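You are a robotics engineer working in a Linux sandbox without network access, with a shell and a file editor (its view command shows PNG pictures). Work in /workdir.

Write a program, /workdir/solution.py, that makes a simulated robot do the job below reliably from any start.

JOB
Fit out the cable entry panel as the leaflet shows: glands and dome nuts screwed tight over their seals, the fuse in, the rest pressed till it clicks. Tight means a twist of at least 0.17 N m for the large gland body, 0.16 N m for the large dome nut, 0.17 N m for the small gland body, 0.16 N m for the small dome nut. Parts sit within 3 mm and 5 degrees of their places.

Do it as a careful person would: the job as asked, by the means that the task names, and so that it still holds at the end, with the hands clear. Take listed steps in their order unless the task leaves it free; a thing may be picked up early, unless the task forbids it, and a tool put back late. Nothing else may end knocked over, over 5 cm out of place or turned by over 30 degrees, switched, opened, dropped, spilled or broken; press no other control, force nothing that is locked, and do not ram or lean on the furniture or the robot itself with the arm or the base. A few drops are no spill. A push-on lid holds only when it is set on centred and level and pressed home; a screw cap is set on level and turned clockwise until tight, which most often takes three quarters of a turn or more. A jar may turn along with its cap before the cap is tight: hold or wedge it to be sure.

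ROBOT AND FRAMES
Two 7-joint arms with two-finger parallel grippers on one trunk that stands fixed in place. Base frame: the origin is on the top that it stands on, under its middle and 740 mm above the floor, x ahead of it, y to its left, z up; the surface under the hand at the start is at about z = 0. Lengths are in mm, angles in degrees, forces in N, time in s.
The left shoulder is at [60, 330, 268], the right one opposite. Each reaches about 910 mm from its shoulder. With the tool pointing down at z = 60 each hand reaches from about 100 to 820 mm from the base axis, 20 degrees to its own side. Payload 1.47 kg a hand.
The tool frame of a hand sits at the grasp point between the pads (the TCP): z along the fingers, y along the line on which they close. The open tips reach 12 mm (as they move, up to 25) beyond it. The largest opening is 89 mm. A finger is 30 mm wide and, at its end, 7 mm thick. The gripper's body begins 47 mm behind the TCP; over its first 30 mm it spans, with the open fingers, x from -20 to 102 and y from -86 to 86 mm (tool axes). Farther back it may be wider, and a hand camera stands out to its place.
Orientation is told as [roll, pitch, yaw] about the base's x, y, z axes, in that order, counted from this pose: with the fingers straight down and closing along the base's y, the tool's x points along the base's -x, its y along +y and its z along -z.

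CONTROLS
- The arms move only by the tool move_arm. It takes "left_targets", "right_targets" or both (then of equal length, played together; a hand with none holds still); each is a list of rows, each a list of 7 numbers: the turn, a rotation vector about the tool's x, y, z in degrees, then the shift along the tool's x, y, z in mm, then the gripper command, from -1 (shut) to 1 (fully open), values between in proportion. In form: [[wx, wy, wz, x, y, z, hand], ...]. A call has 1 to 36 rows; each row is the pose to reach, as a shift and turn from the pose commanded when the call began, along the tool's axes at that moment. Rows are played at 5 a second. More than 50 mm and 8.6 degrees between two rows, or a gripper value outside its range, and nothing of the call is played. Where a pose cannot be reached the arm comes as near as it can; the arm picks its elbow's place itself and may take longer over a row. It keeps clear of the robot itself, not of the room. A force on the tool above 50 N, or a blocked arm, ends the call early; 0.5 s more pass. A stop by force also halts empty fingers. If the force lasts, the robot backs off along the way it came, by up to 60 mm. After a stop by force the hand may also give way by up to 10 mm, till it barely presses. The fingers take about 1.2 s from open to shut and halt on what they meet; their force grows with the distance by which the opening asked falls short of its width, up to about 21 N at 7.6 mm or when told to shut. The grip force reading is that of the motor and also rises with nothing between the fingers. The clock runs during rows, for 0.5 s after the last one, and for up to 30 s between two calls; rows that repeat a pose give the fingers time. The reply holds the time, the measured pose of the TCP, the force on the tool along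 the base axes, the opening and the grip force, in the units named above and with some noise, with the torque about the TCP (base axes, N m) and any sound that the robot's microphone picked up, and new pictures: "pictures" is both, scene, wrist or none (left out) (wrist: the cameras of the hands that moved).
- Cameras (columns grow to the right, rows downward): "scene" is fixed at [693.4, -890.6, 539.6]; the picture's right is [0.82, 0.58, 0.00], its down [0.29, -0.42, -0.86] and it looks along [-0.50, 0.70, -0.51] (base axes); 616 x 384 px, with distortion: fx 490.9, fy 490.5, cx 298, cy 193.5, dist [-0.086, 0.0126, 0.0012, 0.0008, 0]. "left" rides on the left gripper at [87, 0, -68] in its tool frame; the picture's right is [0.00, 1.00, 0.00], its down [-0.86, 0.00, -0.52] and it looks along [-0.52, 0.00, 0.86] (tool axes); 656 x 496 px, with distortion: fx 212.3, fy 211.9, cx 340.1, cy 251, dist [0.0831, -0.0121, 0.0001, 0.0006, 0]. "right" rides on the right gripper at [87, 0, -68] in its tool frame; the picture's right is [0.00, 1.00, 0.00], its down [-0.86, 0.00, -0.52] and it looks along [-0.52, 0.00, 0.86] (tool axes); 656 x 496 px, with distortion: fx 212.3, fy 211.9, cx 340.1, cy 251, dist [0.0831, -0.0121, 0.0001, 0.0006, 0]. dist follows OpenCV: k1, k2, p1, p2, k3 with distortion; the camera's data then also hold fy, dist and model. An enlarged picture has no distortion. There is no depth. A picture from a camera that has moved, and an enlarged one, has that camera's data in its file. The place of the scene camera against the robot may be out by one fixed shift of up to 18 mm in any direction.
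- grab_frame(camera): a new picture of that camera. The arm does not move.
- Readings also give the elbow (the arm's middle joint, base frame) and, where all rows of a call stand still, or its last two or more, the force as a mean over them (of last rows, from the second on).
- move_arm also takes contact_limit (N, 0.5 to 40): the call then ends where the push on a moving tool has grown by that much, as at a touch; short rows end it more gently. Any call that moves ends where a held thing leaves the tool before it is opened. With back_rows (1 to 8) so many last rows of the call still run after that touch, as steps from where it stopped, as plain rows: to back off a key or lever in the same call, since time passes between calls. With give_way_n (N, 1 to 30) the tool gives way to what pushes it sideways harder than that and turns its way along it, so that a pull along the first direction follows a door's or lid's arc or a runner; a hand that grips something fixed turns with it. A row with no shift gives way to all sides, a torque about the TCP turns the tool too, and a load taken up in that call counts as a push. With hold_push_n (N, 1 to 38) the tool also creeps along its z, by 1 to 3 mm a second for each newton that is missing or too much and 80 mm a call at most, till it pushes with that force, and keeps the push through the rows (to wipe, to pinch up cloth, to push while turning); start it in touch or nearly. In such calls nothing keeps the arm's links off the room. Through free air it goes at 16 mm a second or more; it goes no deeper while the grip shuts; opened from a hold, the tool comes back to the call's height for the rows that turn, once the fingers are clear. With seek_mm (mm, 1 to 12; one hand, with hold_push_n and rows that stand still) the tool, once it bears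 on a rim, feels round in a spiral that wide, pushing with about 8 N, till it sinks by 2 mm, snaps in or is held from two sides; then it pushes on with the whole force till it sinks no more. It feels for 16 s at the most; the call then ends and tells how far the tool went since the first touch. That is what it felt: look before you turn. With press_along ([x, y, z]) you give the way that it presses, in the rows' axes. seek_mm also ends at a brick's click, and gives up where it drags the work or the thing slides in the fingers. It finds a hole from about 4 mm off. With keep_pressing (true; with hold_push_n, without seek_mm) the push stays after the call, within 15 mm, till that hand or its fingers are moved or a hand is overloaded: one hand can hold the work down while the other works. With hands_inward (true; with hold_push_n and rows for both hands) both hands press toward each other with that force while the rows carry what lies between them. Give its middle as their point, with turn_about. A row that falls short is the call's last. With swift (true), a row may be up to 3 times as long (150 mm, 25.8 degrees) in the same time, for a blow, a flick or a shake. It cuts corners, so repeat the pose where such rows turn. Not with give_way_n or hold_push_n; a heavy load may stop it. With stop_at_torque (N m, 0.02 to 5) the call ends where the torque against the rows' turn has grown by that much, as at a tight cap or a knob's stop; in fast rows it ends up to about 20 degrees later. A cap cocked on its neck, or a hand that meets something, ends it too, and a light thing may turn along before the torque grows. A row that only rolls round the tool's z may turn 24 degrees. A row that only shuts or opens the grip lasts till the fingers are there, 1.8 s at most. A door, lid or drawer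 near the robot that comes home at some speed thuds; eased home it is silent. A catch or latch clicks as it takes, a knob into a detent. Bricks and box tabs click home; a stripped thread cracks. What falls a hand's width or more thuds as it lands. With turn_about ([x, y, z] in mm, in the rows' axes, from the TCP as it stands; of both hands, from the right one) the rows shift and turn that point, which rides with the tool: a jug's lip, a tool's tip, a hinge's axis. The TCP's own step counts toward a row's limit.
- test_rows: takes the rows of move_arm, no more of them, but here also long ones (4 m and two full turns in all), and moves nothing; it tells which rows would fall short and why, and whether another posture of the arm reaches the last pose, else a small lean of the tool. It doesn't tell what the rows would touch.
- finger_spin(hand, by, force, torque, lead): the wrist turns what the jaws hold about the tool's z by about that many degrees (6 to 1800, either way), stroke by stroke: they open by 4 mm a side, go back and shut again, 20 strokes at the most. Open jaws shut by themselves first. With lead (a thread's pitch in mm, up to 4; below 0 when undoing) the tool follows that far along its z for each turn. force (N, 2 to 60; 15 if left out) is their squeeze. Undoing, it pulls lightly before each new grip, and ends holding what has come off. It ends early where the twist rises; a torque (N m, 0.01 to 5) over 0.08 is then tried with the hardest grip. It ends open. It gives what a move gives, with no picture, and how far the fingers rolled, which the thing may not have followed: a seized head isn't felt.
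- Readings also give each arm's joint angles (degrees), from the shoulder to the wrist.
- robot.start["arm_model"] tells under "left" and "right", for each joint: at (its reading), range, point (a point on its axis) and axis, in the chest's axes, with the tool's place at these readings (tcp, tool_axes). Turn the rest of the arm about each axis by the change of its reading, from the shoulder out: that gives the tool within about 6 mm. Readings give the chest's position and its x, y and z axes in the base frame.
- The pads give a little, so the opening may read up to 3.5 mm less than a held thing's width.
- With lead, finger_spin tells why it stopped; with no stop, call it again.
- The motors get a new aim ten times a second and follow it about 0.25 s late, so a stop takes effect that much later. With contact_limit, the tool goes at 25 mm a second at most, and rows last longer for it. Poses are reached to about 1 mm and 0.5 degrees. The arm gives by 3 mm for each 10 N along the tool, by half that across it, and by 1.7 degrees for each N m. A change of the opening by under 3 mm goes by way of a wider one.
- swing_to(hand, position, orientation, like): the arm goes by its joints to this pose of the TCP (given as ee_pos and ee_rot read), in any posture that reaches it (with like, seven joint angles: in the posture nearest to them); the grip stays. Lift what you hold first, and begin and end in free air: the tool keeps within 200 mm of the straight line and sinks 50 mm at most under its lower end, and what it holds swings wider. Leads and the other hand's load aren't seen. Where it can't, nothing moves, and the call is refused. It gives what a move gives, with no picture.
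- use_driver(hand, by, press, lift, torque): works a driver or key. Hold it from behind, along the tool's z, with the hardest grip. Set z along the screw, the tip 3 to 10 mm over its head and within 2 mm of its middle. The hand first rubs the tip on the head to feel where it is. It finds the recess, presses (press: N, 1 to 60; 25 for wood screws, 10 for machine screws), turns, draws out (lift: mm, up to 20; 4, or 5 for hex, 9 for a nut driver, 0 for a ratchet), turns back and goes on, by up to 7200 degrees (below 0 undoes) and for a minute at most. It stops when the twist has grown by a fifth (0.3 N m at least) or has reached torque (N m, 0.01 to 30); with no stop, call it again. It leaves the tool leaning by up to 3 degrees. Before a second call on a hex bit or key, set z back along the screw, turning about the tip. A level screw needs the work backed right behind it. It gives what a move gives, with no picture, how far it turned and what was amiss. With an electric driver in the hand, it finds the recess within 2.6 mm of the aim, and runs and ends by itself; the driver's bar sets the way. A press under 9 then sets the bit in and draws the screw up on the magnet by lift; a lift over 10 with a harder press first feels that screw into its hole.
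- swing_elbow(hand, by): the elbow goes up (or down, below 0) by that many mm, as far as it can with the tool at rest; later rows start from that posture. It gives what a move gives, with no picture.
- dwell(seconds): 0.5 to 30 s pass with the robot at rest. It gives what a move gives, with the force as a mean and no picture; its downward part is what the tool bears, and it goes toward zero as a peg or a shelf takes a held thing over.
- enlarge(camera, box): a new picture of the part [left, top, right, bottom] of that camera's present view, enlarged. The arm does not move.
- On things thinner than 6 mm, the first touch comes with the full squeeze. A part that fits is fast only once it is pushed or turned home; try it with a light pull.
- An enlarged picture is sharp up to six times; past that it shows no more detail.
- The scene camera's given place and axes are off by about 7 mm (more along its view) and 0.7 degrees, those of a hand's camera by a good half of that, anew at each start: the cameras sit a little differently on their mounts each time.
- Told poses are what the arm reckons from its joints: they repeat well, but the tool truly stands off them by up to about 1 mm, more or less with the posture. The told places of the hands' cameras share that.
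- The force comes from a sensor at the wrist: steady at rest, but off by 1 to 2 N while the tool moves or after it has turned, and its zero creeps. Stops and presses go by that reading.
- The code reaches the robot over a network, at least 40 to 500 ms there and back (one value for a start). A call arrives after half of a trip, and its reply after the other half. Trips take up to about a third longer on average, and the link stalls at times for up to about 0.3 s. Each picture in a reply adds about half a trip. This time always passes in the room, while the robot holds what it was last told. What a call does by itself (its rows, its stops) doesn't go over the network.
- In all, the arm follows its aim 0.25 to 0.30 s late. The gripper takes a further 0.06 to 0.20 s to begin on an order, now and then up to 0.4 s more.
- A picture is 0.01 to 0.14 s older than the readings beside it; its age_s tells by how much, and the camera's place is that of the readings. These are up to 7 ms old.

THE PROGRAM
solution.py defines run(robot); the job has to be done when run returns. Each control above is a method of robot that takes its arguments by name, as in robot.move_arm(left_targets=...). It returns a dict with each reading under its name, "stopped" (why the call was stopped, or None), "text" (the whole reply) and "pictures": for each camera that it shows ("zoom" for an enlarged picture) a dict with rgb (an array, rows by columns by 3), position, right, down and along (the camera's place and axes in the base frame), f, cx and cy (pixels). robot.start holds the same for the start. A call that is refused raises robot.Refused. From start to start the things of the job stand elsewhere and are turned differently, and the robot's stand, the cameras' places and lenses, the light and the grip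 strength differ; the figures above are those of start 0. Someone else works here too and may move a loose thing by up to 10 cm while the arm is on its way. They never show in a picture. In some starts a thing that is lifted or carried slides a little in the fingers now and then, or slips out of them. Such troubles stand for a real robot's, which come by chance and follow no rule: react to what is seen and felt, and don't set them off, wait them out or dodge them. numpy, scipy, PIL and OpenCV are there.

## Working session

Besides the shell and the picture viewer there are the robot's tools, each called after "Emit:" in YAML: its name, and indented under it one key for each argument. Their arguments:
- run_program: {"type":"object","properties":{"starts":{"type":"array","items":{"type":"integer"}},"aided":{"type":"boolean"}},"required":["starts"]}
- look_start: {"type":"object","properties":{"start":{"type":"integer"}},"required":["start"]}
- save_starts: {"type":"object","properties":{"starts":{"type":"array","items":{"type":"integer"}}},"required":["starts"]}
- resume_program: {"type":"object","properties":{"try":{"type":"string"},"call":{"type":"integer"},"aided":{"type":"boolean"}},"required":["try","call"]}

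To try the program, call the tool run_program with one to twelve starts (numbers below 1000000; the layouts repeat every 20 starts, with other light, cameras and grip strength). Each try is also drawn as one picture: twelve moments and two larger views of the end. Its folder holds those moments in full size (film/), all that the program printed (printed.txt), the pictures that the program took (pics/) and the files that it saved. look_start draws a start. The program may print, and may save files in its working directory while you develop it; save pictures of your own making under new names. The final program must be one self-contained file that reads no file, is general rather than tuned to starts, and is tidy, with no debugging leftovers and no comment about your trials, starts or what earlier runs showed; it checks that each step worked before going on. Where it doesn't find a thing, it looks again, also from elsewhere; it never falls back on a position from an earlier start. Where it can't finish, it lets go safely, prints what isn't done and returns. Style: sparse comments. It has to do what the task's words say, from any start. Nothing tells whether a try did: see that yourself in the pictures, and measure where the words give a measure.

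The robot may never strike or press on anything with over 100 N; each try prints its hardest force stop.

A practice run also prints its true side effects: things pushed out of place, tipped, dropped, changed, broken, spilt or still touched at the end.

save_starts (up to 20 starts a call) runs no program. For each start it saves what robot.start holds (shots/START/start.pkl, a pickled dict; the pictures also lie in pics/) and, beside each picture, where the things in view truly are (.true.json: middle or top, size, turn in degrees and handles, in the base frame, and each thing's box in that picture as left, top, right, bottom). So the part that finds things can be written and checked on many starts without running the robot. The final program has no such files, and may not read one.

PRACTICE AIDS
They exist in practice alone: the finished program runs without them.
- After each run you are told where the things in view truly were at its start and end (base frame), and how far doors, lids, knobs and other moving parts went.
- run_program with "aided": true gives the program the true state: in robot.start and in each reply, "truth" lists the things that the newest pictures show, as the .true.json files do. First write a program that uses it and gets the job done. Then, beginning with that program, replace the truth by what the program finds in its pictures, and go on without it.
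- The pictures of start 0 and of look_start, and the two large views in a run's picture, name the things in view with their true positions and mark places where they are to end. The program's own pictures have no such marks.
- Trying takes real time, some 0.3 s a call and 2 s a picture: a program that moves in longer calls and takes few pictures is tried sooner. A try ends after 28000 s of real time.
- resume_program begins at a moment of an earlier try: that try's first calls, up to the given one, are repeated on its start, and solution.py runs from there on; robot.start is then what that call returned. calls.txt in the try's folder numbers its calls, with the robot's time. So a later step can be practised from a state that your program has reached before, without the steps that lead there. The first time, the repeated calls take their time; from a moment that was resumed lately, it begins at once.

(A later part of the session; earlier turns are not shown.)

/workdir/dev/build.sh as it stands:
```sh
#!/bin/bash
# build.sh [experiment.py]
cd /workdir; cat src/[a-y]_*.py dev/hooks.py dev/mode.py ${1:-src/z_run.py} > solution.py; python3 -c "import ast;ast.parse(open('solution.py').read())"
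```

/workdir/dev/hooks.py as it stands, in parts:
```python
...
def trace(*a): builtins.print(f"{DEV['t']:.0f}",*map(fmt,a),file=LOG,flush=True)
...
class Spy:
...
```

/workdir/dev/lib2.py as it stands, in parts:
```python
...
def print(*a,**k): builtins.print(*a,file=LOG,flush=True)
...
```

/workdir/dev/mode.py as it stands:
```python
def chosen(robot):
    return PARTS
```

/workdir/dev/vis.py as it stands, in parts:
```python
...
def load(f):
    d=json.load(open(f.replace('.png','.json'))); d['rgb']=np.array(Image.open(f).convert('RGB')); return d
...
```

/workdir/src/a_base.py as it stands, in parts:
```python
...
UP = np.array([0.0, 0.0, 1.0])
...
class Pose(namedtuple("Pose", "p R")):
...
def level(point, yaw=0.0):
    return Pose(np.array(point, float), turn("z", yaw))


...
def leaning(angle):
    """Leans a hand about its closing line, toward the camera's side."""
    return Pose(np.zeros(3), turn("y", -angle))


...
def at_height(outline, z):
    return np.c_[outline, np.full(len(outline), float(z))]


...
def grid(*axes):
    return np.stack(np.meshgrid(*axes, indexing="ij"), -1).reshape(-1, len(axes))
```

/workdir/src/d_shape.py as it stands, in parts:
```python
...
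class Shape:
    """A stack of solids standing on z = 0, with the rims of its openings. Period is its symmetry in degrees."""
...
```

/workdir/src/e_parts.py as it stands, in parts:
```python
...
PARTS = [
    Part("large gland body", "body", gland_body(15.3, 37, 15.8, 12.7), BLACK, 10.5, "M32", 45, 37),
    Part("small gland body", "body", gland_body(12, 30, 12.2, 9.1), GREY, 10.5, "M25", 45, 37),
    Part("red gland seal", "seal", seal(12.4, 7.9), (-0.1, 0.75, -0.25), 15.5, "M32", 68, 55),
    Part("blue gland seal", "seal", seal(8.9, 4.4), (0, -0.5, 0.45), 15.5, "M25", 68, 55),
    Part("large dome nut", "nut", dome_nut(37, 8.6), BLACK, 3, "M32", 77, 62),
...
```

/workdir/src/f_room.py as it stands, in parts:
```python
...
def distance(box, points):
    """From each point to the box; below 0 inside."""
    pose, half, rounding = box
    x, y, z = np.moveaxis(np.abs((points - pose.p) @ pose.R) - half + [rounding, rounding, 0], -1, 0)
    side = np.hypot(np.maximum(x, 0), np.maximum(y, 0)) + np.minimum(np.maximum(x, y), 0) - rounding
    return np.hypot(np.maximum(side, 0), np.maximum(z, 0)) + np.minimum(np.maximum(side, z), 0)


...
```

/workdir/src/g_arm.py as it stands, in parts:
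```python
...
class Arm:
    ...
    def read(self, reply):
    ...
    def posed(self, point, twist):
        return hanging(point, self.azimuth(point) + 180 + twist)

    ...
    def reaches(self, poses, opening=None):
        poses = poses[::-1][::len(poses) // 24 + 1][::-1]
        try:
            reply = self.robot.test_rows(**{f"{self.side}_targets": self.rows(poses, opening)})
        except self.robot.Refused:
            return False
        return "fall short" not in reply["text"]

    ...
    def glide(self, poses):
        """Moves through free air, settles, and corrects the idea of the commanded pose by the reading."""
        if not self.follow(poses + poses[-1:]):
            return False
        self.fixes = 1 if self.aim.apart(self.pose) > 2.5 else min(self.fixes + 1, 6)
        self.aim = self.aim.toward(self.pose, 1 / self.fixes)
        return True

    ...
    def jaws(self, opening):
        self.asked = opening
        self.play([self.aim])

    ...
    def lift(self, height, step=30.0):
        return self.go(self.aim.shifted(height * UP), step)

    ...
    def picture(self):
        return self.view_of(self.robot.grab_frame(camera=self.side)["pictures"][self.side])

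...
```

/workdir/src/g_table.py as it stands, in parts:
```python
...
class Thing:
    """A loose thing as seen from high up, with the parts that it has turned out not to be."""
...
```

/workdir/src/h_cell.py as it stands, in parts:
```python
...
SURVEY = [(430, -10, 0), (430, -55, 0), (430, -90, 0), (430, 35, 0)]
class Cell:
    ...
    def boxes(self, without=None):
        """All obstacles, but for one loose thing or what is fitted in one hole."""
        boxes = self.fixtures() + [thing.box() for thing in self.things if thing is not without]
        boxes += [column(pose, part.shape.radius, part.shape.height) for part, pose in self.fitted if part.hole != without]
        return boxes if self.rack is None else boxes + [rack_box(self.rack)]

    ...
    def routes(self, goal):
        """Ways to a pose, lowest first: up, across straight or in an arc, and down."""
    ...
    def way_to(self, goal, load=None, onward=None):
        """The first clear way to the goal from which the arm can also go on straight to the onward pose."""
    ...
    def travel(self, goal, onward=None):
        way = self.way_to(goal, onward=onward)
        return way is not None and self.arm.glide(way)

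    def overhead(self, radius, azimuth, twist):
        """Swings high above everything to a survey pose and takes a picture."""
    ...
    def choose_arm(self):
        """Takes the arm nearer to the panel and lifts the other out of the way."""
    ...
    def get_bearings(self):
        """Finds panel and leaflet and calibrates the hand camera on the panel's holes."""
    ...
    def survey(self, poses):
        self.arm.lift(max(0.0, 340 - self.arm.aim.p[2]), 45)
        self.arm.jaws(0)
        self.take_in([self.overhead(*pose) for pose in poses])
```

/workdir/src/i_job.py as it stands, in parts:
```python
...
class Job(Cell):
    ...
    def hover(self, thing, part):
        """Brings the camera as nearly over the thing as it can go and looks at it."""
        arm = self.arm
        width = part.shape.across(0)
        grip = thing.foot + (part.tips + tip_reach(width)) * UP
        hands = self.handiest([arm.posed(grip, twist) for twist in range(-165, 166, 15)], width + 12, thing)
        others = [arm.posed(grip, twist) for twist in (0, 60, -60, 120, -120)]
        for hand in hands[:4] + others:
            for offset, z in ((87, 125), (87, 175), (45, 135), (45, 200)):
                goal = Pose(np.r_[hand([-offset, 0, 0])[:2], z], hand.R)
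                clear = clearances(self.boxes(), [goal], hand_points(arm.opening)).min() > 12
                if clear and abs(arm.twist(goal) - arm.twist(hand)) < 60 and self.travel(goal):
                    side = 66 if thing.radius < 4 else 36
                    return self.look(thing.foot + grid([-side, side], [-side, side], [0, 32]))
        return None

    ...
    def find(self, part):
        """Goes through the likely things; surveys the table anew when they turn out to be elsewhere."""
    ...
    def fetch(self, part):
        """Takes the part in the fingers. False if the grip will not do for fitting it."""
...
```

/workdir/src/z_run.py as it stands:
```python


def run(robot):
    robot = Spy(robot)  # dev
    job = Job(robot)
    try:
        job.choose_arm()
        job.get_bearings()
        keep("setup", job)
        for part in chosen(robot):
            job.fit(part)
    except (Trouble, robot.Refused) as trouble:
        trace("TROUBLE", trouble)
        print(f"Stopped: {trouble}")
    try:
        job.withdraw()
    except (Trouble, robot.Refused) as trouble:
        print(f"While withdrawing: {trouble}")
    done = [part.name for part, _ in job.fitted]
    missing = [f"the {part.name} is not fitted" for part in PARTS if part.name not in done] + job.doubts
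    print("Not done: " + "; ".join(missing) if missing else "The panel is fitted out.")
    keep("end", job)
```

Emit:
run_program:
  starts: [113,115,117,118,119,121,125,128,131,132]
  aided: true

```text
start 113: the program ran to its end; ended at 734 s after 437 calls; force stops 0; side effects: none; picture: runs/023_start113/film.png
truly, at the start (base frame, mm): red gland seal middle [269.0, -71.0, 11.0], turned -24.0 degrees; blue gland seal middle [181.0, 100.0, 11.0], turned -77.0 degrees; fuse middle [580.0, -258.0, 20.0], turned -20.0 degrees; large gland body middle [95.0, -197.0, 16.0], turned -9.0 degrees; large dome nut middle [312.0, -32.0, 11.0], turned -31.0 degrees; small gland body middle [58.0, -61.0, 16.0], turned -60.0 degrees; small dome nut middle [208.0, 154.0, 11.0], turned -47.0 degrees; mains inlet middle [293.0, -385.0, 14.0], turned -29.0 degrees; green indicator middle [618.0, -271.0, 22.0], turned -20.0 degrees; white grommet middle [570.0, -401.0, 9.0], turned -66.0 degrees; fuse holder middle [542.0, -244.0, 20.0], turned -20.0 degrees; fuse cap middle [472.0, -182.0, 7.0], turned -81.0 degrees; leaflet middle [464.0, 46.0, 133.0], turned -46.0 degrees; parts block middle [580.0, -258.0, 8.0], turned -20.0 degrees
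truly, at the end (base frame, mm): red gland seal middle [234.0, -141.0, 66.0], turned -22.0 degrees; blue gland seal middle [282.0, -188.0, 66.0], turned -120.0 degrees; fuse middle [302.0, -246.0, 50.0], turned -11.0 degrees; large gland body middle [234.0, -141.0, 53.0], turned -73.0 degrees; large dome nut middle [234.0, -141.0, 72.0], turned -128.0 degrees; small gland body middle [281.0, -188.0, 53.0], turned 2.0 degrees; small dome nut middle [281.0, -188.0, 72.0], turned 86.0 degrees; mains inlet middle [376.0, -249.0, 43.0], turned -45.0 degrees; green indicator middle [338.0, -211.0, 43.0], turned 4.0 degrees; white grommet middle [339.0, -286.0, 47.0], turned -102.0 degrees; fuse holder middle [303.0, -246.0, 41.0], turned -15.0 degrees; fuse cap middle [303.0, -246.0, 63.0], turned -78.0 degrees; parts block middle [579.0, -257.0, 8.0], turned -19.0 degrees; leaflet middle [464.0, 46.0, 133.0], turned -46.0 degrees
The panel is fitted out.

start 115: the program ran to its end; ended at 592 s after 430 calls; force stops 0; side effects: none; picture: runs/023_start115/film.png
truly, at the start (base frame, mm): red gland seal middle [479.0, 306.0, 11.0], turned -164.0 degrees; blue gland seal middle [604.0, 311.0, 11.0], turned -106.0 degrees; fuse middle [244.0, -81.0, 20.0], turned -163.0 degrees; large gland body middle [405.0, 458.0, 16.0], turned -152.0 degrees; large dome nut middle [542.0, 270.0, 11.0], turned -138.0 degrees; small gland body middle [475.0, 406.0, 16.0], turned -129.0 degrees; small dome nut middle [566.0, 447.0, 11.0], turned -93.0 degrees; mains inlet middle [309.0, 46.0, 14.0], turned -69.0 degrees; green indicator middle [206.0, -93.0, 22.0], turned -163.0 degrees; white grommet middle [103.0, 83.0, 9.0], turned -165.0 degrees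; fuse holder middle [283.0, -70.0, 20.0], turned -163.0 degrees; fuse cap middle [137.0, -23.0, 7.0], turned -147.0 degrees; leaflet middle [580.0, 55.0, 133.0], turned -139.0 degrees; parts block middle [244.0, -81.0, 8.0], turned -163.0 degrees
truly, at the end (base frame, mm): red gland seal middle [354.0, 261.0, 66.0], turned -178.0 degrees; blue gland seal middle [307.0, 213.0, 66.0], turned -131.0 degrees; fuse middle [249.0, 192.0, 50.0], turned -134.0 degrees; large gland body middle [354.0, 261.0, 53.0], turned 17.0 degrees; large dome nut middle [354.0, 261.0, 72.0], turned 53.0 degrees; small gland body middle [307.0, 214.0, 53.0], turned 64.0 degrees; small dome nut middle [307.0, 214.0, 72.0], turned 37.0 degrees; mains inlet middle [246.0, 119.0, 43.0], turned -135.0 degrees; green indicator middle [284.0, 157.0, 43.0], turned -126.0 degrees; white grommet middle [209.0, 156.0, 47.0], turned 116.0 degrees; fuse holder middle [249.0, 192.0, 41.0], turned -139.0 degrees; fuse cap middle [249.0, 192.0, 63.0], turned -108.0 degrees; parts block middle [243.0, -80.0, 8.0], turned -163.0 degrees; leaflet middle [580.0, 55.0, 133.0], turned -139.0 degrees
The panel is fitted out.

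start 117: the program ran to its end; ended at 753 s after 481 calls; force stops 0; side effects: none; picture: runs/023_start117/film.png
truly, at the start (base frame, mm): red gland seal middle [505.0, 182.0, 11.0], turned -143.0 degrees; blue gland seal middle [494.0, 396.0, 11.0], turned -165.0 degrees; fuse middle [218.0, -40.0, 20.0], turned -119.0 degrees; large gland body middle [426.0, 400.0, 16.0], turned -152.0 degrees; large dome nut middle [535.0, 242.0, 11.0], turned -94.0 degrees; small gland body middle [416.0, 513.0, 16.0], turned -91.0 degrees; small dome nut middle [604.0, 398.0, 11.0], turned -110.0 degrees; mains inlet middle [115.0, 134.0, 14.0], turned -80.0 degrees; green indicator middle [199.0, -75.0, 22.0], turned -119.0 degrees; white grommet middle [130.0, -22.0, 9.0], turned -142.0 degrees; fuse holder middle [238.0, -5.0, 20.0], turned -119.0 degrees; fuse cap middle [146.0, 54.0, 7.0], turned -115.0 degrees; leaflet middle [519.0, 0.0, 133.0], turned -137.0 degrees; parts block middle [218.0, -40.0, 8.0], turned -119.0 degrees
truly, at the end (base frame, mm): red gland seal middle [354.0, 261.0, 66.0], turned -142.0 degrees; blue gland seal middle [307.0, 214.0, 66.0], turned 134.0 degrees; fuse middle [248.0, 193.0, 50.0], turned -95.0 degrees; large gland body middle [354.0, 261.0, 53.0], turned 17.0 degrees; large dome nut middle [354.0, 261.0, 72.0], turned 112.0 degrees; small gland body middle [307.0, 214.0, 53.0], turned 65.0 degrees; small dome nut middle [307.0, 214.0, 72.0], turned -155.0 degrees; mains inlet middle [246.0, 119.0, 43.0], turned -135.0 degrees; green indicator middle [284.0, 157.0, 43.0], turned -82.0 degrees; white grommet middle [209.0, 156.0, 47.0], turned -165.0 degrees; fuse holder middle [249.0, 192.0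, 41.0], turned -95.0 degrees; fuse cap middle [249.0, 192.0, 63.0], turned -77.0 degrees; parts block middle [218.0, -39.0, 8.0], turned -118.0 degrees; leaflet middle [519.0, 0.0, 133.0], turned -137.0 degrees
small dome nut: it slipped out of the fingers; trying again
small dome nut: it slipped out of the fingers; trying again
The panel is fitted out.

start 118: the simulator could not run this start; take another

start 119: the program ran to its end; ended at 646 s after 424 calls; force stops 0; side effects: none; picture: runs/023_start119/film.png
truly, at the start (base frame, mm): red gland seal middle [108.0, -30.0, 11.0], turned -61.0 degrees; blue gland seal middle [179.0, 148.0, 11.0], turned -37.0 degrees; fuse middle [551.0, -250.0, 20.0], turned -44.0 degrees; large gland body middle [288.0, 16.0, 16.0], turned -5.0 degrees; large dome nut middle [236.0, 67.0, 11.0], turned -18.0 degrees; small gland body middle [78.0, 80.0, 16.0], turned -34.0 degrees; small dome nut middle [269.0, 163.0, 11.0], turned -38.0 degrees; mains inlet middle [340.0, -305.0, 14.0], turned 7.0 degrees; green indicator middle [579.0, -278.0, 22.0], turned -44.0 degrees; white grommet middle [498.0, -356.0, 9.0], turned -8.0 degrees; fuse holder middle [522.0, -222.0, 20.0], turned -44.0 degrees; fuse cap middle [494.0, -138.0, 7.0], turned -83.0 degrees; leaflet middle [529.0, 63.0, 133.0], turned -48.0 degrees; parts block middle [551.0, -250.0, 8.0], turned -44.0 degrees
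truly, at the end (base frame, mm): red gland seal middle [234.0, -70.0, 66.0], turned -80.0 degrees; blue gland seal middle [281.0, -118.0, 66.0], turned -67.0 degrees; fuse middle [303.0, -176.0, 50.0], turned -27.0 degrees; large gland body middle [234.0, -70.0, 53.0], turned -64.0 degrees; large dome nut middle [234.0, -70.0, 72.0], turned 4.0 degrees; small gland body middle [281.0, -117.0, 53.0], turned -106.0 degrees; small dome nut middle [281.0, -117.0, 72.0], turned 97.0 degrees; mains inlet middle [376.0, -178.0, 43.0], turned -45.0 degrees; green indicator middle [338.0, -140.0, 43.0], turned -11.0 degrees; white grommet middle [339.0, -215.0, 47.0], turned 105.0 degrees; fuse holder middle [303.0, -175.0, 41.0], turned -27.0 degrees; fuse cap middle [303.0, -175.0, 63.0], turned -81.0 degrees; parts block middle [549.0, -251.0, 8.0], turned -44.0 degrees; leaflet middle [529.0, 63.0, 133.0], turned -48.0 degrees
The panel is fitted out.

start 121: the program ran to its end; ended at 387 s after 250 calls; force stops 0; side effects: none; picture: runs/023_start121/film.png
truly, at the start (base frame, mm): red gland seal middle [474.0, 366.0, 11.0], turned -161.0 degrees; blue gland seal middle [515.0, 409.0, 11.0], turned -131.0 degrees; fuse middle [239.0, -48.0, 20.0], turned -126.0 degrees; large gland body middle [389.0, 447.0, 16.0], turned -116.0 degrees; large dome nut middle [440.0, 196.0, 11.0], turned -76.0 degrees; small gland body middle [433.0, 508.0, 16.0], turned -105.0 degrees; small dome nut middle [447.0, 304.0, 11.0], turned -108.0 degrees; mains inlet middle [51.0, 79.0, 14.0], turned -128.0 degrees; green indicator middle [216.0, -81.0, 22.0], turned -126.0 degrees; white grommet middle [118.0, -87.0, 9.0], turned -117.0 degrees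; fuse holder middle [263.0, -16.0, 20.0], turned -126.0 degrees; fuse cap middle [136.0, -17.0, 7.0], turned -109.0 degrees; leaflet middle [553.0, -17.0, 133.0], turned -130.0 degrees; parts block middle [239.0, -48.0, 8.0], turned -126.0 degrees
truly, at the end (base frame, mm): red gland seal middle [354.0, 261.0, 66.0], turned -175.0 degrees; blue gland seal middle [527.0, 268.0, 9.0], turned 179.0 degrees; large gland body middle [354.0, 261.0, 53.0], turned 77.0 degrees; large dome nut middle [440.0, 196.0, 11.0], turned -76.0 degrees; small gland body middle [307.0, 214.0, 53.0], turned 125.0 degrees; small dome nut middle [447.0, 304.0, 11.0], turned -108.0 degrees; mains inlet middle [51.0, 79.0, 14.0], turned -128.0 degrees; green indicator middle [216.0, -81.0, 22.0], turned -126.0 degrees; white grommet middle [118.0, -87.0, 9.0], turned -117.0 degrees; fuse holder middle [263.0, -16.0, 20.0], turned -126.0 degrees; fuse cap middle [136.0, -17.0, 7.0], turned -109.0 degrees; parts block middle [239.0, -48.0, 8.0], turned -126.0 degrees
blue gland seal: it slipped out of the fingers; trying again
Stopped: the blue gland seal was not found standing on the table
Not done: the blue gland seal is not fitted; the large dome nut is not fitted; the small dome nut is not fitted; the green indicator is not fitted; the mains inlet is not fitted; the fuse holder is not fitted; the white grommet is not fitted; the fuse is not fitted; the fuse cap is not fitted

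start 125: the program ran to its end; ended at 819 s after 524 calls; force stops 0; side effects: none; picture: runs/023_start125/film.png
truly, at the start (base frame, mm): red gland seal middle [459.0, 378.0, 11.0], turned -120.0 degrees; blue gland seal middle [567.0, 365.0, 11.0], turned -111.0 degrees; fuse middle [187.0, -96.0, 20.0], turned -162.0 degrees; large gland body middle [375.0, 466.0, 16.0], turned -118.0 degrees; large dome nut middle [436.0, 223.0, 11.0], turned -95.0 degrees; small gland body middle [447.0, 515.0, 16.0], turned -104.0 degrees; small dome nut middle [596.0, 292.0, 11.0], turned -128.0 degrees; mains inlet middle [150.0, 170.0, 14.0], turned -129.0 degrees; green indicator middle [149.0, -108.0, 22.0], turned -162.0 degrees; white grommet middle [110.0, -6.0, 9.0], turned -118.0 degrees; fuse holder middle [225.0, -83.0, 20.0], turned -162.0 degrees; leaflet middle [548.0, 17.0, 133.0], turned -144.0 degrees; parts block middle [187.0, -96.0, 8.0], turned -162.0 degrees
truly, at the end (base frame, mm): red gland seal middle [355.0, 261.0, 66.0], turned -133.0 degrees; blue gland seal middle [307.0, 214.0, 66.0], turned -136.0 degrees; fuse middle [249.0, 192.0, 50.0], turned -125.0 degrees; large gland body middle [354.0, 261.0, 53.0], turned -163.0 degrees; large dome nut middle [354.0, 261.0, 72.0], turned -128.0 degrees; small gland body middle [307.0, 214.0, 53.0], turned 65.0 degrees; small dome nut middle [307.0, 214.0, 72.0], turned 25.0 degrees; mains inlet middle [246.0, 119.0, 43.0], turned -135.0 degrees; green indicator middle [284.0, 157.0, 43.0], turned -124.0 degrees; white grommet middle [209.0, 156.0, 47.0], turned -176.0 degrees; fuse holder middle [249.0, 192.0, 41.0], turned -123.0 degrees; fuse cap middle [249.0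, 192.0, 63.0], turned -123.0 degrees; parts block middle [187.0, -95.0, 8.0], turned -162.0 degrees; leaflet middle [548.0, 17.0, 133.0], turned -144.0 degrees
large gland body: it is no longer where it was seen; trying again
white grommet: it does not go into its place; trying again
The panel is fitted out.

start 128: the program ran to its end; ended at 910 s after 565 calls; force stops 0; side effects: none; picture: runs/023_start128/film.png
truly, at the start (base frame, mm): red gland seal middle [94.0, -12.0, 11.0], turned -25.0 degrees; blue gland seal middle [190.0, 127.0, 11.0], turned -23.0 degrees; fuse middle [465.0, -203.0, 20.0], turned -61.0 degrees; large gland body middle [301.0, -59.0, 16.0], turned -12.0 degrees; large dome nut middle [336.0, 14.0, 11.0], turned 0.0 degrees; small gland body middle [66.0, -186.0, 16.0], turned -38.0 degrees; small dome nut middle [275.0, 48.0, 11.0], turned -29.0 degrees; mains inlet middle [347.0, -415.0, 14.0], turned -31.0 degrees; green indicator middle [485.0, -238.0, 22.0], turned -61.0 degrees; white grommet middle [527.0, -279.0, 9.0], turned -65.0 degrees; fuse holder middle [446.0, -168.0, 20.0], turned -61.0 degrees; fuse cap middle [444.0, -331.0, 7.0], turned -40.0 degrees; leaflet middle [537.0, 31.0, 133.0], turned -49.0 degrees; parts block middle [465.0, -203.0, 8.0], turned -61.0 degrees
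truly, at the end (base frame, mm): red gland seal middle [234.0, -141.0, 66.0], turned -68.0 degrees; blue gland seal middle [281.0, -188.0, 66.0], turned -65.0 degrees; fuse middle [303.0, -246.0, 50.0], turned -56.0 degrees; large gland body middle [234.0, -141.0, 53.0], turned 167.0 degrees; large dome nut middle [234.0, -141.0, 72.0], turned 50.0 degrees; small gland body middle [281.0, -188.0, 53.0], turned -177.0 degrees; small dome nut middle [281.0, -188.0, 72.0], turned 143.0 degrees; mains inlet middle [376.0, -249.0, 43.0], turned -45.0 degrees; green indicator middle [338.0, -211.0, 43.0], turned -53.0 degrees; white grommet middle [339.0, -286.0, 47.0], turned -115.0 degrees; fuse holder middle [303.0, -246.0, 41.0], turned -72.0 degrees; fuse cap middle [303.0, -246.0, 63.0], turned -20.0 degrees; parts block middle [464.0, -204.0, 8.0], turned -61.0 degrees; leaflet middle [537.0, 31.0, 133.0], turned -49.0 degrees
The panel is fitted out.

start 131: the program ran to its end; ended at 707 s after 513 calls; force stops 0; side effects: none; picture: runs/023_start131/film.png
truly, at the start (base frame, mm): red gland seal middle [304.0, 6.0, 11.0], turned -25.0 degrees; blue gland seal middle [124.0, 3.0, 11.0], turned -14.0 degrees; fuse middle [596.0, -211.0, 20.0], turned -23.0 degrees; large gland body middle [120.0, -171.0, 16.0], turned -29.0 degrees; large dome nut middle [357.0, 118.0, 11.0], turned -58.0 degrees; small gland body middle [87.0, -71.0, 16.0], turned -24.0 degrees; small dome nut middle [174.0, 166.0, 11.0], turned -4.0 degrees; mains inlet middle [467.0, -172.0, 14.0], turned 19.0 degrees; green indicator middle [633.0, -226.0, 22.0], turned -23.0 degrees; white grommet middle [471.0, -397.0, 9.0], turned -15.0 degrees; fuse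 holder middle [559.0, -195.0, 20.0], turned -23.0 degrees; fuse cap middle [531.0, -247.0, 7.0], turned -40.0 degrees; leaflet middle [631.0, 10.0, 133.0], turned -51.0 degrees; parts block middle [596.0, -211.0, 8.0], turned -23.0 degrees
truly, at the end (base frame, mm): red gland seal middle [269.0, -105.0, 66.0], turned -38.0 degrees; blue gland seal middle [317.0, -153.0, 66.0], turned -55.0 degrees; fuse middle [338.0, -211.0, 50.0], turned -9.0 degrees; large gland body middle [269.0, -105.0, 53.0], turned 167.0 degrees; large dome nut middle [269.0, -105.0, 72.0], turned -5.0 degrees; small gland body middle [317.0, -153.0, 53.0], turned 5.0 degrees; small dome nut middle [317.0, -153.0, 72.0], turned 146.0 degrees; mains inlet middle [411.0, -214.0, 43.0], turned -45.0 degrees; green indicator middle [373.0, -175.0, 43.0], turned -21.0 degrees; white grommet middle [375.0, -250.0, 47.0], turned -43.0 degrees; fuse holder middle [338.0, -211.0, 41.0], turned -14.0 degrees; fuse cap middle [338.0, -211.0, 63.0], turned -32.0 degrees; parts block middle [594.0, -211.0, 8.0], turned -22.0 degrees; leaflet middle [631.0, 10.0, 133.0], turned -51.0 degrees
green indicator: it does not go into its place; trying again
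white grommet: it slipped out of the fingers; trying again
The panel is fitted out.

start 132: the program ran to its end; ended at 626 s after 447 calls; force stops 0; side effects: none; picture: runs/023_start132/film.png
truly, at the start (base frame, mm): red gland seal middle [166.0, 76.0, 11.0], turned -31.0 degrees; blue gland seal middle [112.0, 88.0, 11.0], turned -70.0 degrees; fuse middle [534.0, -232.0, 20.0], turned -44.0 degrees; large gland body middle [113.0, -120.0, 16.0], turned -50.0 degrees; large dome nut middle [300.0, 26.0, 11.0], turned -52.0 degrees; small gland body middle [129.0, 17.0, 16.0], turned -7.0 degrees; small dome nut middle [202.0, 165.0, 11.0], turned -40.0 degrees; mains inlet middle [457.0, -330.0, 14.0], turned -24.0 degrees; green indicator middle [563.0, -260.0, 22.0], turned -44.0 degrees; white grommet middle [389.0, -303.0, 9.0], turned -23.0 degrees; fuse holder middle [506.0, -204.0, 20.0], turned -44.0 degrees; fuse cap middle [521.0, -291.0, 7.0], turned -58.0 degrees; leaflet middle [525.0, 57.0, 133.0], turned -56.0 degrees; parts block middle [534.0, -232.0, 8.0], turned -44.0 degrees
truly, at the end (base frame, mm): red gland seal middle [234.0, -70.0, 66.0], turned -50.0 degrees; blue gland seal middle [281.0, -118.0, 66.0], turned -116.0 degrees; fuse middle [302.0, -175.0, 50.0], turned -26.0 degrees; large gland body middle [234.0, -70.0, 53.0], turned 56.0 degrees; large dome nut middle [234.0, -70.0, 72.0], turned -179.0 degrees; small gland body middle [281.0, -117.0, 53.0], turned 14.0 degrees; small dome nut middle [281.0, -117.0, 72.0], turned 100.0 degrees; mains inlet middle [376.0, -178.0, 43.0], turned -45.0 degrees; green indicator middle [338.0, -140.0, 43.0], turned -25.0 degrees; white grommet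 middle [339.0, -215.0, 47.0], turned -61.0 degrees; fuse holder middle [303.0, -175.0, 41.0], turned -27.0 degrees; fuse cap middle [303.0, -175.0, 63.0], turned -26.0 degrees; parts block middle [533.0, -232.0, 8.0], turned -44.0 degrees; leaflet middle [525.0, 57.0, 133.0], turned -56.0 degrees
large gland body: it is no longer where it was seen; trying again
The panel is fitted out.
```

```bash
cd /workdir; cat > dev/ctx.sh <<'E'
#!/bin/bash
# ctx.sh run pattern before after [nth]
f=/workdir/runs/$1/log.txt; n=$(grep -n "$2" $f | sed -n "${5:-1}p" | cut -d: -f1); sed -n "$((n-$3)),$((n+$4))p" $f | sed -E 's/stopped in row ([0-9]+) ?\(?:? ?d?\)?:?/ST\1/; s/the force on the tool changed by as much as was asked; the/touch/; s/ +/ /g; s/contact_limit/cl/' | cut -c1-${W:-190}
E
chmod +x dev/ctx.sh; dev/ctx.sh 023_start117 SETBACK 6 0; echo; dev/ctx.sh 023_start117 SETBACK 6 0 2; echo; dev/ctx.sh 023_start121 SETBACK 6 0; echo;  dev/ctx.sh 023_start131 "SETBACK.*slipped" 6 0; grep -h "examine" runs/023_start117/log.txt | grep "small dome" | cut -c1-150;  grep -h "examine" runs/023_start131/log.txt | grep "grommet" | cut -c1-150; grep -n "left the tool" runs/023_start121/calls.txt | head -3 | cut -c1-300
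```

```text
400 move 2 p[603.2,398.1,49.3] e[-0.35,0.48,-0.02] yaw309.6 F[0.2,-0.2,0.4] M-0.01 o40.8 q7 145.3 
403 move 9 {cl:6} p[603.2,397.4,27.3] e[-0.29,-0.3,-0.32] yaw309.6 F[0.1,-0.1,-0.1] M0.01 o40.8 q7 147.2 
404 move 1 p[603.3,397.4,27.5] e[-0.19,-0.3,-0.12] yaw309.6 F[-0.1,-0.1,0.1] M0.00 o30.3 q7 147.2 
406 move 1 p[603.3,397.4,27.5] e[-0.19,-0.3,-0.12] yaw309.6 F[0.0,0.0,0.0] M0.00 o30.3 q7 147.2 
406 way to [305.75,213.6,113.73] 150.03 at 125.0
409 move 13 p[406.5,277.8,123.0] e[100.75,64.2,9.27] yaw311.7 F[0.2,0.7,0.0] M0.00 o0.0 q7 118.7 ST10 the held thing left the tool; the commanded pose is now the ['heard: thud']
409 SETBACK small dome nut it slipped out of the fingers

439 move 2 p[603.5,398.2,49.3] e[0.02,0.34,-0.02] yaw200.8 F[0.3,-0.9,1.2] M-0.01 o41.1 q7 23.7 
442 move 9 {cl:6} p[602.9,399.0,27.8] e[-0.58,1.09,0.18] yaw200.7 F[0.2,0.3,0.2] M0.00 o41.1 q7 24.3 
443 move 1 p[602.9,399.0,27.9] e[-0.58,1.09,0.28] yaw200.7 F[0.2,0.1,0.3] M0.00 o30.3 q7 24.3 
444 move 1 p[602.9,399.0,27.9] e[-0.58,1.09,0.28] yaw200.7 F[0.2,0.0,0.4] M0.00 o30.3 q7 24.3 
444 way to [305.97,213.61,114.23] 150.01 at 125.0
447 move 18 p[485.4,324.0,124.9] e[179.43,110.39,10.67] yaw246.8 F[0.4,0.6,-0.4] M0.01 o0.0 q7 67.6 ST11 the held thing left the tool; the commanded pose is now the ['heard: thud']
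447 SETBACK small dome nut it slipped out of the fingers

287 move 2 p[515.2,408.6,50.7] e[-0.54,-0.32,-0.26] yaw300.1 F[0.2,-0.7,-1.1] M0.00 o28.3 q7 71.1 
289 move 5 {cl:6} p[515.7,408.4,40.6] e[0.07,-0.45,0.19] yaw300.1 F[0.4,0.1,-0.3] M0.00 o28.3 q7 70.5 
290 move 1 p[515.6,408.4,40.5] e[-0.03,-0.45,0.09] yaw300.1 F[0.2,-0.1,0.2] M0.00 o17.3 q7 70.5 
291 move 1 p[515.6,408.4,40.5] e[-0.03,-0.45,0.09] yaw300.1 F[0.2,-0.2,0.2] M0.00 o17.3 q7 70.5 
291 way to [307.32,212.96,118.15] 105.07 at 118.15
294 move 12 p[379.7,213.3,117.0] e[72.38,0.34,-1.15] yaw265.2 F[-0.1,0.4,0.5] M-0.02 o0.0 q7 67.3 ST11 the held thing left the tool; the commanded pose is now the ['heard: thud']
294 SETBACK blue gland seal it slipped out of the fingers

596 move 2 p[470.6,-396.9,45.1] e[-0.22,0.7,-0.52] yaw90.0 F[-0.4,0.0,0.1] M0.00 o40.9 q7 88.0 
598 move 5 {cl:6} p[470.7,-397.2,34.5] e[-0.08,0.28,0.46] yaw90.0 F[0.0,0.0,0.0] M0.01 o40.9 q7 89.3 
599 move 1 p[470.6,-397.2,34.4] e[-0.18,0.28,0.36] yaw90.0 F[-0.3,-0.2,0.1] M0.01 o28.8 q7 89.4 
600 move 1 p[470.6,-397.2,34.4] e[-0.18,0.28,0.36] yaw90.0 F[-0.1,0.1,-0.1] M0.01 o28.8 q7 89.4 
600 way to [374.38,-250.76,88.64] 0.0 at 88.64
603 move 17 p[353.5,-304.0,88.7] e[-20.88,-53.24,0.06] yaw154.4 F[0.4,-0.3,-0.1] M-0.01 o0.0 q7 18.4 ST13 the held thing left the tool; the commanded pose is now th 
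603 SETBACK white grommet it slipped out of the fingers
143  examine [602.76,397.51,0.0] small dome nut 0.61 TRUTH e[-1.02,-0.46,0.19] foot0.0 yaw-110.0 eyaw1.4 tilt0
395  examine [602.98,397.54,0.0] small dome nut 0.82 TRUTH e[-0.21,-1.02,0.24] foot0.0 yaw-110.0 eyaw-0.3 tilt0
433  examine [602.45,398.72,0.0] small dome nut 0.84 TRUTH e[-1.04,-1.15,0.24] foot0.0 yaw-99.0 eyaw-0.3 tilt0
470  examine [579.51,353.93,0.0] small dome nut 0.83 TRUTH e[-1.48,-0.82,0.47] foot0.0 yaw-77.0 eyaw-0.4 tilt0
155  examine [471.03,-396.77,0.0] white grommet 0.81 TRUTH e[0.24,-0.1,0.04] foot0.0 yaw-15.0 eyaw-0.0 tilt0
592  examine [471.24,-397.1,0.0] white grommet 0.69 TRUTH e[-0.19,-0.46,0.1] foot0.0 yaw-15.0 eyaw-0.0 tilt0
624  examine [388.48,-339.7,0.0] white grommet 0.73 TRUTH e[0.09,0.12,0.03] foot0.0 yaw17.0 eyaw-0.0 tilt0
```

```bash
cd /workdir && awk '/===== white grommet/{f=1} f' runs/023_start125/log.txt | grep -E "low|in hand|socket|inserted|sought|SETBACK" | head -19 | cut -c1-160; echo; awk '/===== green/{f=1} f' runs/023_start131/log.txt | grep -E "low|in hand|socket|inserted|sought|SETBACK" | head -24 | cut -c1-160; grep -h YAWS runs/023_start1{13,15,28}/log.txt | cut -c1-120
```

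```text
664  low 0.91 [-0.09,0.18,0.4] TRUTH e[1.26,-1.12,0.38] foot0.0 yaw-118.0 eyaw-0.0 tilt0
673  in hand 0.88 [-0.58,0.24,-4.31] [0.04,-0.62,0.0] TRUTH e[-0.06,-0.21,0.99] foot59.0 yaw-169.0 eyaw0.0 tilt0
673  socket 0.56 [-0.24,-0.51,0.0] [-0.24,-0.51,0.0]
677  inserted 5.79 3
682  sought 3.89 3 [-0.43,0.5,3.89]
683  in hand 0.87 [0.02,-0.01,-0.04] [0.12,0.35,0.0] TRUTH e[-0.06,-0.55,0.92] foot54.0 yaw-169.0 eyaw-0.0 tilt1
683  socket 0.58 [-0.24,-0.41,0.0] [-0.24,-0.41,0.0]
687  inserted 5.83 3
692  sought 3.83 3 [-0.34,0.41,3.83]
694  in hand 0.87 [-0.0,-0.03,-0.02] [0.07,0.11,-0.01] TRUTH e[0.34,-0.32,0.25] foot54.0 yaw-168.0 eyaw0.0 tilt1
694  socket 0.65 [0.11,-0.43,0.0] [0.11,-0.43,0.0]
698  inserted 3.75 3
703  sought 3.65 3 [-1.29,-0.24,3.65]
704  in hand 0.87 [0.01,-0.01,0.02] [0.04,-0.01,-0.02] TRUTH e[0.15,-0.31,0.33] foot54.0 yaw-169.0 eyaw0.0 tilt1
704  socket 0.6 [-0.18,-0.39,0.0] [-0.18,-0.39,0.0]
708  inserted 5.64 3
713  sought 3.84 3 [0.19,-0.26,3.84]
714 SETBACK white grommet it does not go into its place
728  low 0.93 [0.42,0.0,0.19] TRUTH e[1.29,0.25,0.45] foot0.0 yaw-82.0 eyaw-0.0 tilt0

472  low 0.56 [0.11,0.06,0.14] TRUTH e[0.1,0.25,0.44] foot4.0 yaw-23.0 eyaw-0.0 tilt0
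480  in hand 0.63 [0.98,0.0,0.79] [0.15,-1.35,0.0] TRUTH e[-0.79,0.69,2.46] foot51.0 yaw-15.0 eyaw-0.0 tilt0
480  socket 0.56 [-0.27,0.11,0.0] [-0.27,0.11,0.0]
483  inserted 21.08 0
486  sought 2.67 1 [-0.62,1.07,2.67]
487  in hand 0.65 [-0.35,-0.02,-0.09] [0.04,-0.85,0.0] TRUTH e[-1.36,0.49,2.35] foot53.0 yaw-15.0 eyaw-0.0 tilt0
487  socket 0.67 [-0.21,0.26,0.0] [-0.21,0.26,0.0]
490  inserted 21.58 0
494  sought 2.76 1 [-0.79,0.84,2.76]
496  in hand 0.65 [-0.13,0.06,-0.02] [-0.06,-0.35,-0.01] TRUTH e[-0.46,0.85,2.5] foot52.0 yaw-15.0 eyaw-0.0 tilt1
496  socket 0.72 [-0.02,0.17,0.0] [-0.02,0.17,0.0]
498  inserted 21.5 0
502  sought 2.8 1 [-1.04,0.9,2.8]
503  in hand 0.64 [-0.27,-0.09,-0.08] [0.13,-0.61,0.01] TRUTH e[-0.85,0.52,3.28] foot52.0 yaw-14.0 eyaw0.0 tilt1
503  socket 0.72 [0.04,0.25,0.0] [0.04,0.25,0.0]
506  inserted 21.78 0
510  sought 3.08 1 [-0.83,0.87,3.08]
511 SETBACK green indicator it does not go into its place
523  low 0.56 [-0.35,0.13,0.04] TRUTH e[-0.46,-0.26,0.28] foot0.0 yaw-18.0 eyaw-0.0 tilt0
530  in hand 0.58 [-0.24,0.24,-0.11] [-0.25,-0.35,0.01] TRUTH e[0.72,-0.59,0.49] foot55.0 yaw-22.0 eyaw-0.0 tilt0
530  socket 0.58 [-0.01,0.04,0.0] [-0.01,0.04,0.0]
537  inserted 0.49 1
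548  low 0.73 [-0.31,0.45,0.45] TRUTH e[-0.02,-0.15,0.01] foot0.0 yaw19.0 eyaw0.2 tilt0
556  in hand 0.74 [0.07,0.03,0.03] [0.22,0.14,0.01] TRUTH e[0.74,0.11,0.58] foot54.0 yaw-45.0 eyaw0.1 tilt0
174  YAWS {large gla:-73.0,large dom:-31.0,small gla:-60.0,small dom:-47.0}
290  YAWS {large gla:-73.0,large dom:-31.0,small gla:2.0,small dom:-47.0}
446  YAWS {large gla:-73.0,large dom:-128.0,small gla:2.0,small dom:-47.0}
546  YAWS {large gla:-73.0,large dom:-128.0,small gla:2.0,small dom:86.0}
122  YAWS {large gla:17.0,large dom:-138.0,small gla:-129.0,small dom:-93.0}
216  YAWS {large gla:17.0,large dom:-138.0,small gla:64.0,small dom:-93.0}
344  YAWS {large gla:17.0,large dom:53.0,small gla:64.0,small dom:-93.0}
426  YAWS {large gla:17.0,large dom:53.0,small gla:64.0,small dom:37.0}
165  YAWS {large gla:167.0,large dom:0.0,small gla:-38.0,small dom:-29.0}
424  YAWS {large gla:167.0,large dom:0.0,small gla:-177.0,small dom:-29.0}
598  YAWS {large gla:167.0,large dom:50.0,small gla:-177.0,small dom:-29.0}
704  YAWS {large gla:167.0,large dom:50.0,small gla:-177.0,small dom:143.0}
```

```bash
cd /workdir
cat > dev/x3.py <<'E'


def run(robot):
    robot = Spy(robot); job = Job(robot); job.choose_arm()
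    shots = []
    orig = job.overhead
    def pack(tag): return dict(tag=tag, picture=DEV['last'], hand=tuple(DEV['view'].hand), opening=job.arm.opening, truth=dict(DEV['truth']))
    def over(*a):
        v = orig(*a); shots.append(pack('survey')); return v
    job.overhead = over
    job.get_bearings(); arm = job.arm
    first, shots = shots[:4], []
    rng = np.random.default_rng(int(abs(arm.mount[0]) * 1e5))
    job.overhead(430, -55, 0)
    for r in (330, 400, 470, 540, 610):
        s = ''
        for tw in range(-150, 151, 30):
            h = arm.posed(arm.shoulder + level([0, 0, 30], arm.sign * -55)([r, 0, 0]), tw) @ leaning(-65)
            up, across, down = next(job.routes(h))
            s += 'Y' if arm.reaches(up + across + down) else '.'
        trace('REACH', r, s)
    onpanel = set(rng.choice(12, 3, replace=False)); slots = [(-52, -25), (5, 35), (64, 0)]
    for k, part in enumerate(PARTS):
        try:
            thing = job.find(part)[0]; foot = thing.foot.copy()
            job.fetch(part)
        except (Trouble, Setback) as e:
            trace('SKIP', part.name, e); continue
        if k in onpanel:
            p = job.panel([*slots.pop(), 0]); z = 45 + 55
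        else:
            steps = np.arange(-300, 301, 20); spots = at_height(job.panel.p[:2] + grid(steps, steps), 0)
            room = np.min([distance(box, spots + 5 * UP) for box in job.boxes()], axis=0)
            rad = np.linalg.norm(spots - arm.shoulder, axis=1)
            cost = np.clip(70 - room, 0, None) + np.clip(abs(rad - 420) - 150, 0, None) + np.clip(90 - spots[:, 0], 0, None) + np.linalg.norm(spots - foot, axis=1) / 20
            p = spots[cost.argmin()]; z = 62
        for _ in range(6):
            goal = arm.posed(np.r_[p[:2], z + part.tips * 0.5], rng.uniform(-70, 70)) @ leaning(-rng.uniform(40, 65))
            way = job.way_to(goal, job.held(part.shape.corners))
            if way is not None and arm.glide(way): break
        else: trace('NO WAY', part.name); arm.lift(40)
        arm.jaws(job.width + 25); job.held = None; arm.lift(70)
        job.travel(arm.posed(np.r_[p[:2], 200], 0)); arm.picture()
        t = DEV['truth'][part.name]; trace('DROPPED', part.name, p, t['centre'], t['tilt'], t['yaw'])
        th = Thing(np.r_[t['centre'][:2], 45.0 if t['centre'][2] > 44 else 0.0], 18, part.tone, 9); th.is_not = {q.name for q in PARTS}; job.things.append(th)
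    things = job.things
    job.survey(SURVEY); later = shots[-4:]; job.things = things
    near = []
    for part in PARTS:
        t = DEV['truth'][part.name]
        th = Thing(np.r_[t['centre'][:2], 45.0 if t['centre'][2] > 44 else 0.0], 12, part.tone, 0)
        if t['centre'][2] > 0 and job.hover(th, part) is not None: near.append(dict(pack('near'), name=part.name))
    pickle.dump(dict(first=first, later=later, near=near, mount=arm.mount, panel=tuple(job.panel), leaflet=tuple(job.leaflet), table=arm.lens.table, rack=tuple(job.rack)), open('drops.pkl', 'wb'))
E
python3 - <<'E'
import re
s=open('/workdir/src/i_job.py').read()
a='''            for offset, z in ((87, 125), (87, 175), (45, 135), (45, 200)):
                goal = Pose(np.r_[hand([-offset, 0, 0])[:2], z], hand.R)'''
assert a in s
s=s.replace(a,'''            for offset, z in ((87, 125), (87, 175), (45, 135), (45, 200)):
                goal = Pose(np.r_[hand([-offset, 0, 0])[:2], z + thing.foot[2]], hand.R)''')
open('/workdir/src/i_job.py','w').write(s)
E
dev/build.sh dev/x3.py; python3 -c "
import json;d=json.load(open('/workdir/shots/0/pics/000_scene.true.json'));print(str(d)[:700])"
```

```text
{'time_s': 0.0, 'things': [{'name': 'blue gland seal', 'centre': [214.0, 52.0, 11.0], 'size': [18.0, 18.0, 22.0], 'yaw': -67.0, 'tilt': 0, 'foot_top_z': [0.0, 22.0], 'box': [366, 151, 373, 163]}, {'name': 'fuse', 'centre': [586.0, -307.0, 20.0], 'size': [6.0, 6.0, 32.0], 'yaw': -41.0, 'tilt': 0, 'foot_top_z': [4.0, 36.0], 'box': [472, 293, 479, 306]}, {'name': 'large gland body', 'centre': [21.0, -151.0, 16.0], 'size': [43.0, 37.0, 31.0], 'yaw': -25.0, 'tilt': 0, 'foot_top_z': [0.0, 31.0], 'box': [243, 158, 261, 176]}, {'name': 'large dome nut', 'centre': [297.0, -62.0, 11.0], 'size': [43.0, 37.0, 21.0], 'yaw':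 -34.0, 'tilt': 0, 'foot_top_z': [0.0, 21.0], 'box': [368, 179, 388, 196]}, {'name
```

Emit:
run_program:
  starts: [140,142,147,150]
  aided: true

```text
start 140: the program ran to its end; ended at 525 s after 393 calls; force stops 0; side effects: none; picture: runs/024_start140/film.png
truly, at the start (base frame, mm): red gland seal middle [167.0, -44.0, 11.0], turned -24.0 degrees; blue gland seal middle [214.0, 52.0, 11.0], turned -67.0 degrees; fuse middle [586.0, -307.0, 20.0], turned -41.0 degrees; large gland body middle [21.0, -151.0, 16.0], turned -25.0 degrees; large dome nut middle [297.0, -62.0, 11.0], turned -34.0 degrees; small gland body middle [89.0, -64.0, 16.0], turned -59.0 degrees; small dome nut middle [55.0, 68.0, 11.0], turned -55.0 degrees; mains inlet middle [483.0, -241.0, 14.0], turned -34.0 degrees; green indicator middle [616.0, -333.0, 22.0], turned -41.0 degrees; white grommet middle [386.0, -410.0, 9.0], turned -35.0 degrees; fuse holder middle [555.0, -281.0, 20.0], turned -41.0 degrees; fuse cap middle [499.0, -386.0, 7.0], turned -79.0 degrees; leaflet middle [488.0, 20.0, 133.0], turned -42.0 degrees; parts block middle [586.0, -307.0, 8.0], turned -41.0 degrees
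truly, at the end (base frame, mm): red gland seal middle [386.0, -41.0, 12.0], turned -39.0 degrees; blue gland seal middle [219.0, 65.0, 11.0], turned -67.0 degrees; fuse middle [609.0, -477.0, 3.0], turned -4.0 degrees; large gland body middle [77.0, -153.0, 16.0], turned -21.0 degrees; large dome nut middle [275.0, -197.0, 56.0], turned -75.0 degrees; small gland body middle [315.0, -228.0, 61.0], turned 122.0 degrees; small dome nut middle [99.0, 46.0, 11.0], turned 49.0 degrees; mains inlet middle [455.0, -160.0, 13.0], turned 109.0 degrees; green indicator middle [566.0, -398.0, 11.0], turned 83.0 degrees; white grommet middle [401.0, -452.0, 9.0], turned -102.0 degrees; fuse holder middle [473.0, -470.0, 9.0], turned -43.0 degrees; fuse cap middle [474.0, -447.0, 8.0], turned 119.0 degrees; parts block middle [585.0, -308.0, 8.0], turned -41.0 degrees; leaflet middle [488.0, 20.0, 133.0], turned -42.0 degrees

start 142: the simulator could not run this start; take another

start 147: the program ran to its end; ended at 500 s after 604 calls; force stops 0; side effects: none; picture: runs/024_start147/film.png
truly, at the start (base frame, mm): red gland seal middle [459.0, 310.0, 11.0], turned -99.0 degrees; blue gland seal middle [506.0, 261.0, 11.0], turned -170.0 degrees; large gland body middle [319.0, 388.0, 16.0], turned -100.0 degrees; large dome nut middle [484.0, 165.0, 11.0], turned -133.0 degrees; small gland body middle [475.0, 506.0, 16.0], turned -93.0 degrees; small dome nut middle [547.0, 201.0, 11.0], turned -74.0 degrees; green indicator middle [214.0, -92.0, 22.0], turned -115.0 degrees; white grommet middle [138.0, -37.0, 9.0], turned -143.0 degrees; fuse holder middle [249.0, -20.0, 20.0], turned -115.0 degrees; leaflet middle [562.0,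 5.0, 133.0], turned -136.0 degrees; parts block middle [231.0, -56.0, 8.0], turned -115.0 degrees
truly, at the end (base frame, mm): red gland seal middle [222.0, 87.0, 57.0], turned 38.0 degrees; blue gland seal middle [547.0, 250.0, 9.0], turned -152.0 degrees; fuse middle [391.0, 98.0, 3.0], turned -178.0 degrees; large gland body middle [394.0, 495.0, 16.0], turned -45.0 degrees; large dome nut middle [494.0, 152.0, 11.0], turned -143.0 degrees; small gland body middle [463.0, 488.0, 16.0], turned -32.0 degrees; small dome nut middle [480.0, 224.0, 11.0], turned -79.0 degrees; mains inlet middle [90.0, 8.0, 14.0], turned -63.0 degrees; green indicator middle [321.0, 23.0, 18.0], turned -54.0 degrees; white grommet middle [138.0, -37.0, 9.0], turned -139.0 degrees; fuse holder middle [302.0, 165.0, 54.0], turned -108.0 degrees; fuse cap middle [318.0, 358.0, 8.0], turned 111.0 degrees; parts block middle [232.0, -55.0, 8.0], turned -115.0 degrees

start 150: the program ran to its end; ended at 1782 s after 4977 calls; force stops 0; side effects: none; picture: runs/024_start150/film.png
truly, at the start (base frame, mm): red gland seal middle [442.0, 122.0, 11.0], turned -152.0 degrees; blue gland seal middle [474.0, 359.0, 11.0], turned -150.0 degrees; large gland body middle [294.0, 322.0, 16.0], turned -117.0 degrees; large dome nut middle [473.0, 199.0, 11.0], turned -79.0 degrees; small gland body middle [461.0, 302.0, 16.0], turned -128.0 degrees; small dome nut middle [575.0, 349.0, 11.0], turned -87.0 degrees; mains inlet middle [141.0, 28.0, 14.0], turned -74.0 degrees; green indicator middle [231.0, -60.0, 22.0], turned -156.0 degrees; white grommet middle [182.0, -159.0, 9.0], turned -104.0 degrees; fuse holder middle [304.0, -28.0, 20.0], turned -156.0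 degrees; leaflet middle [561.0, -20.0, 133.0], turned -126.0 degrees; parts block middle [268.0, -44.0, 8.0], turned -156.0 degrees
truly, at the end (base frame, mm): red gland seal middle [494.0, 105.0, 12.0], turned -112.0 degrees; blue gland seal middle [434.0, 362.0, 9.0], turned -105.0 degrees; fuse middle [268.0, -44.0, 20.0], turned -156.0 degrees; large gland body middle [337.0, -62.0, 16.0], turned 14.0 degrees; large dome nut middle [518.0, 283.0, 11.0], turned -88.0 degrees; small gland body middle [510.0, 197.0, 15.0], turned -150.0 degrees; small dome nut middle [555.0, 349.0, 15.0], turned -34.0 degrees; mains inlet middle [340.0, 157.0, 59.0], turned 77.0 degrees; green indicator middle [231.0, -60.0, 22.0], turned -156.0 degrees; white grommet middle [182.0, -159.0, 9.0], turned -104.0 degrees; fuse holder middle [304.0, -28.0, 20.0], turned -156.0 degrees; fuse cap middle [170.0, -80.0, 7.0], turned -158.0 degrees; parts block middle [268.0, -44.0, 8.0], turned -156.0 degrees; leaflet middle [561.0, -20.0, 133.0], turned -126.0 degrees
```

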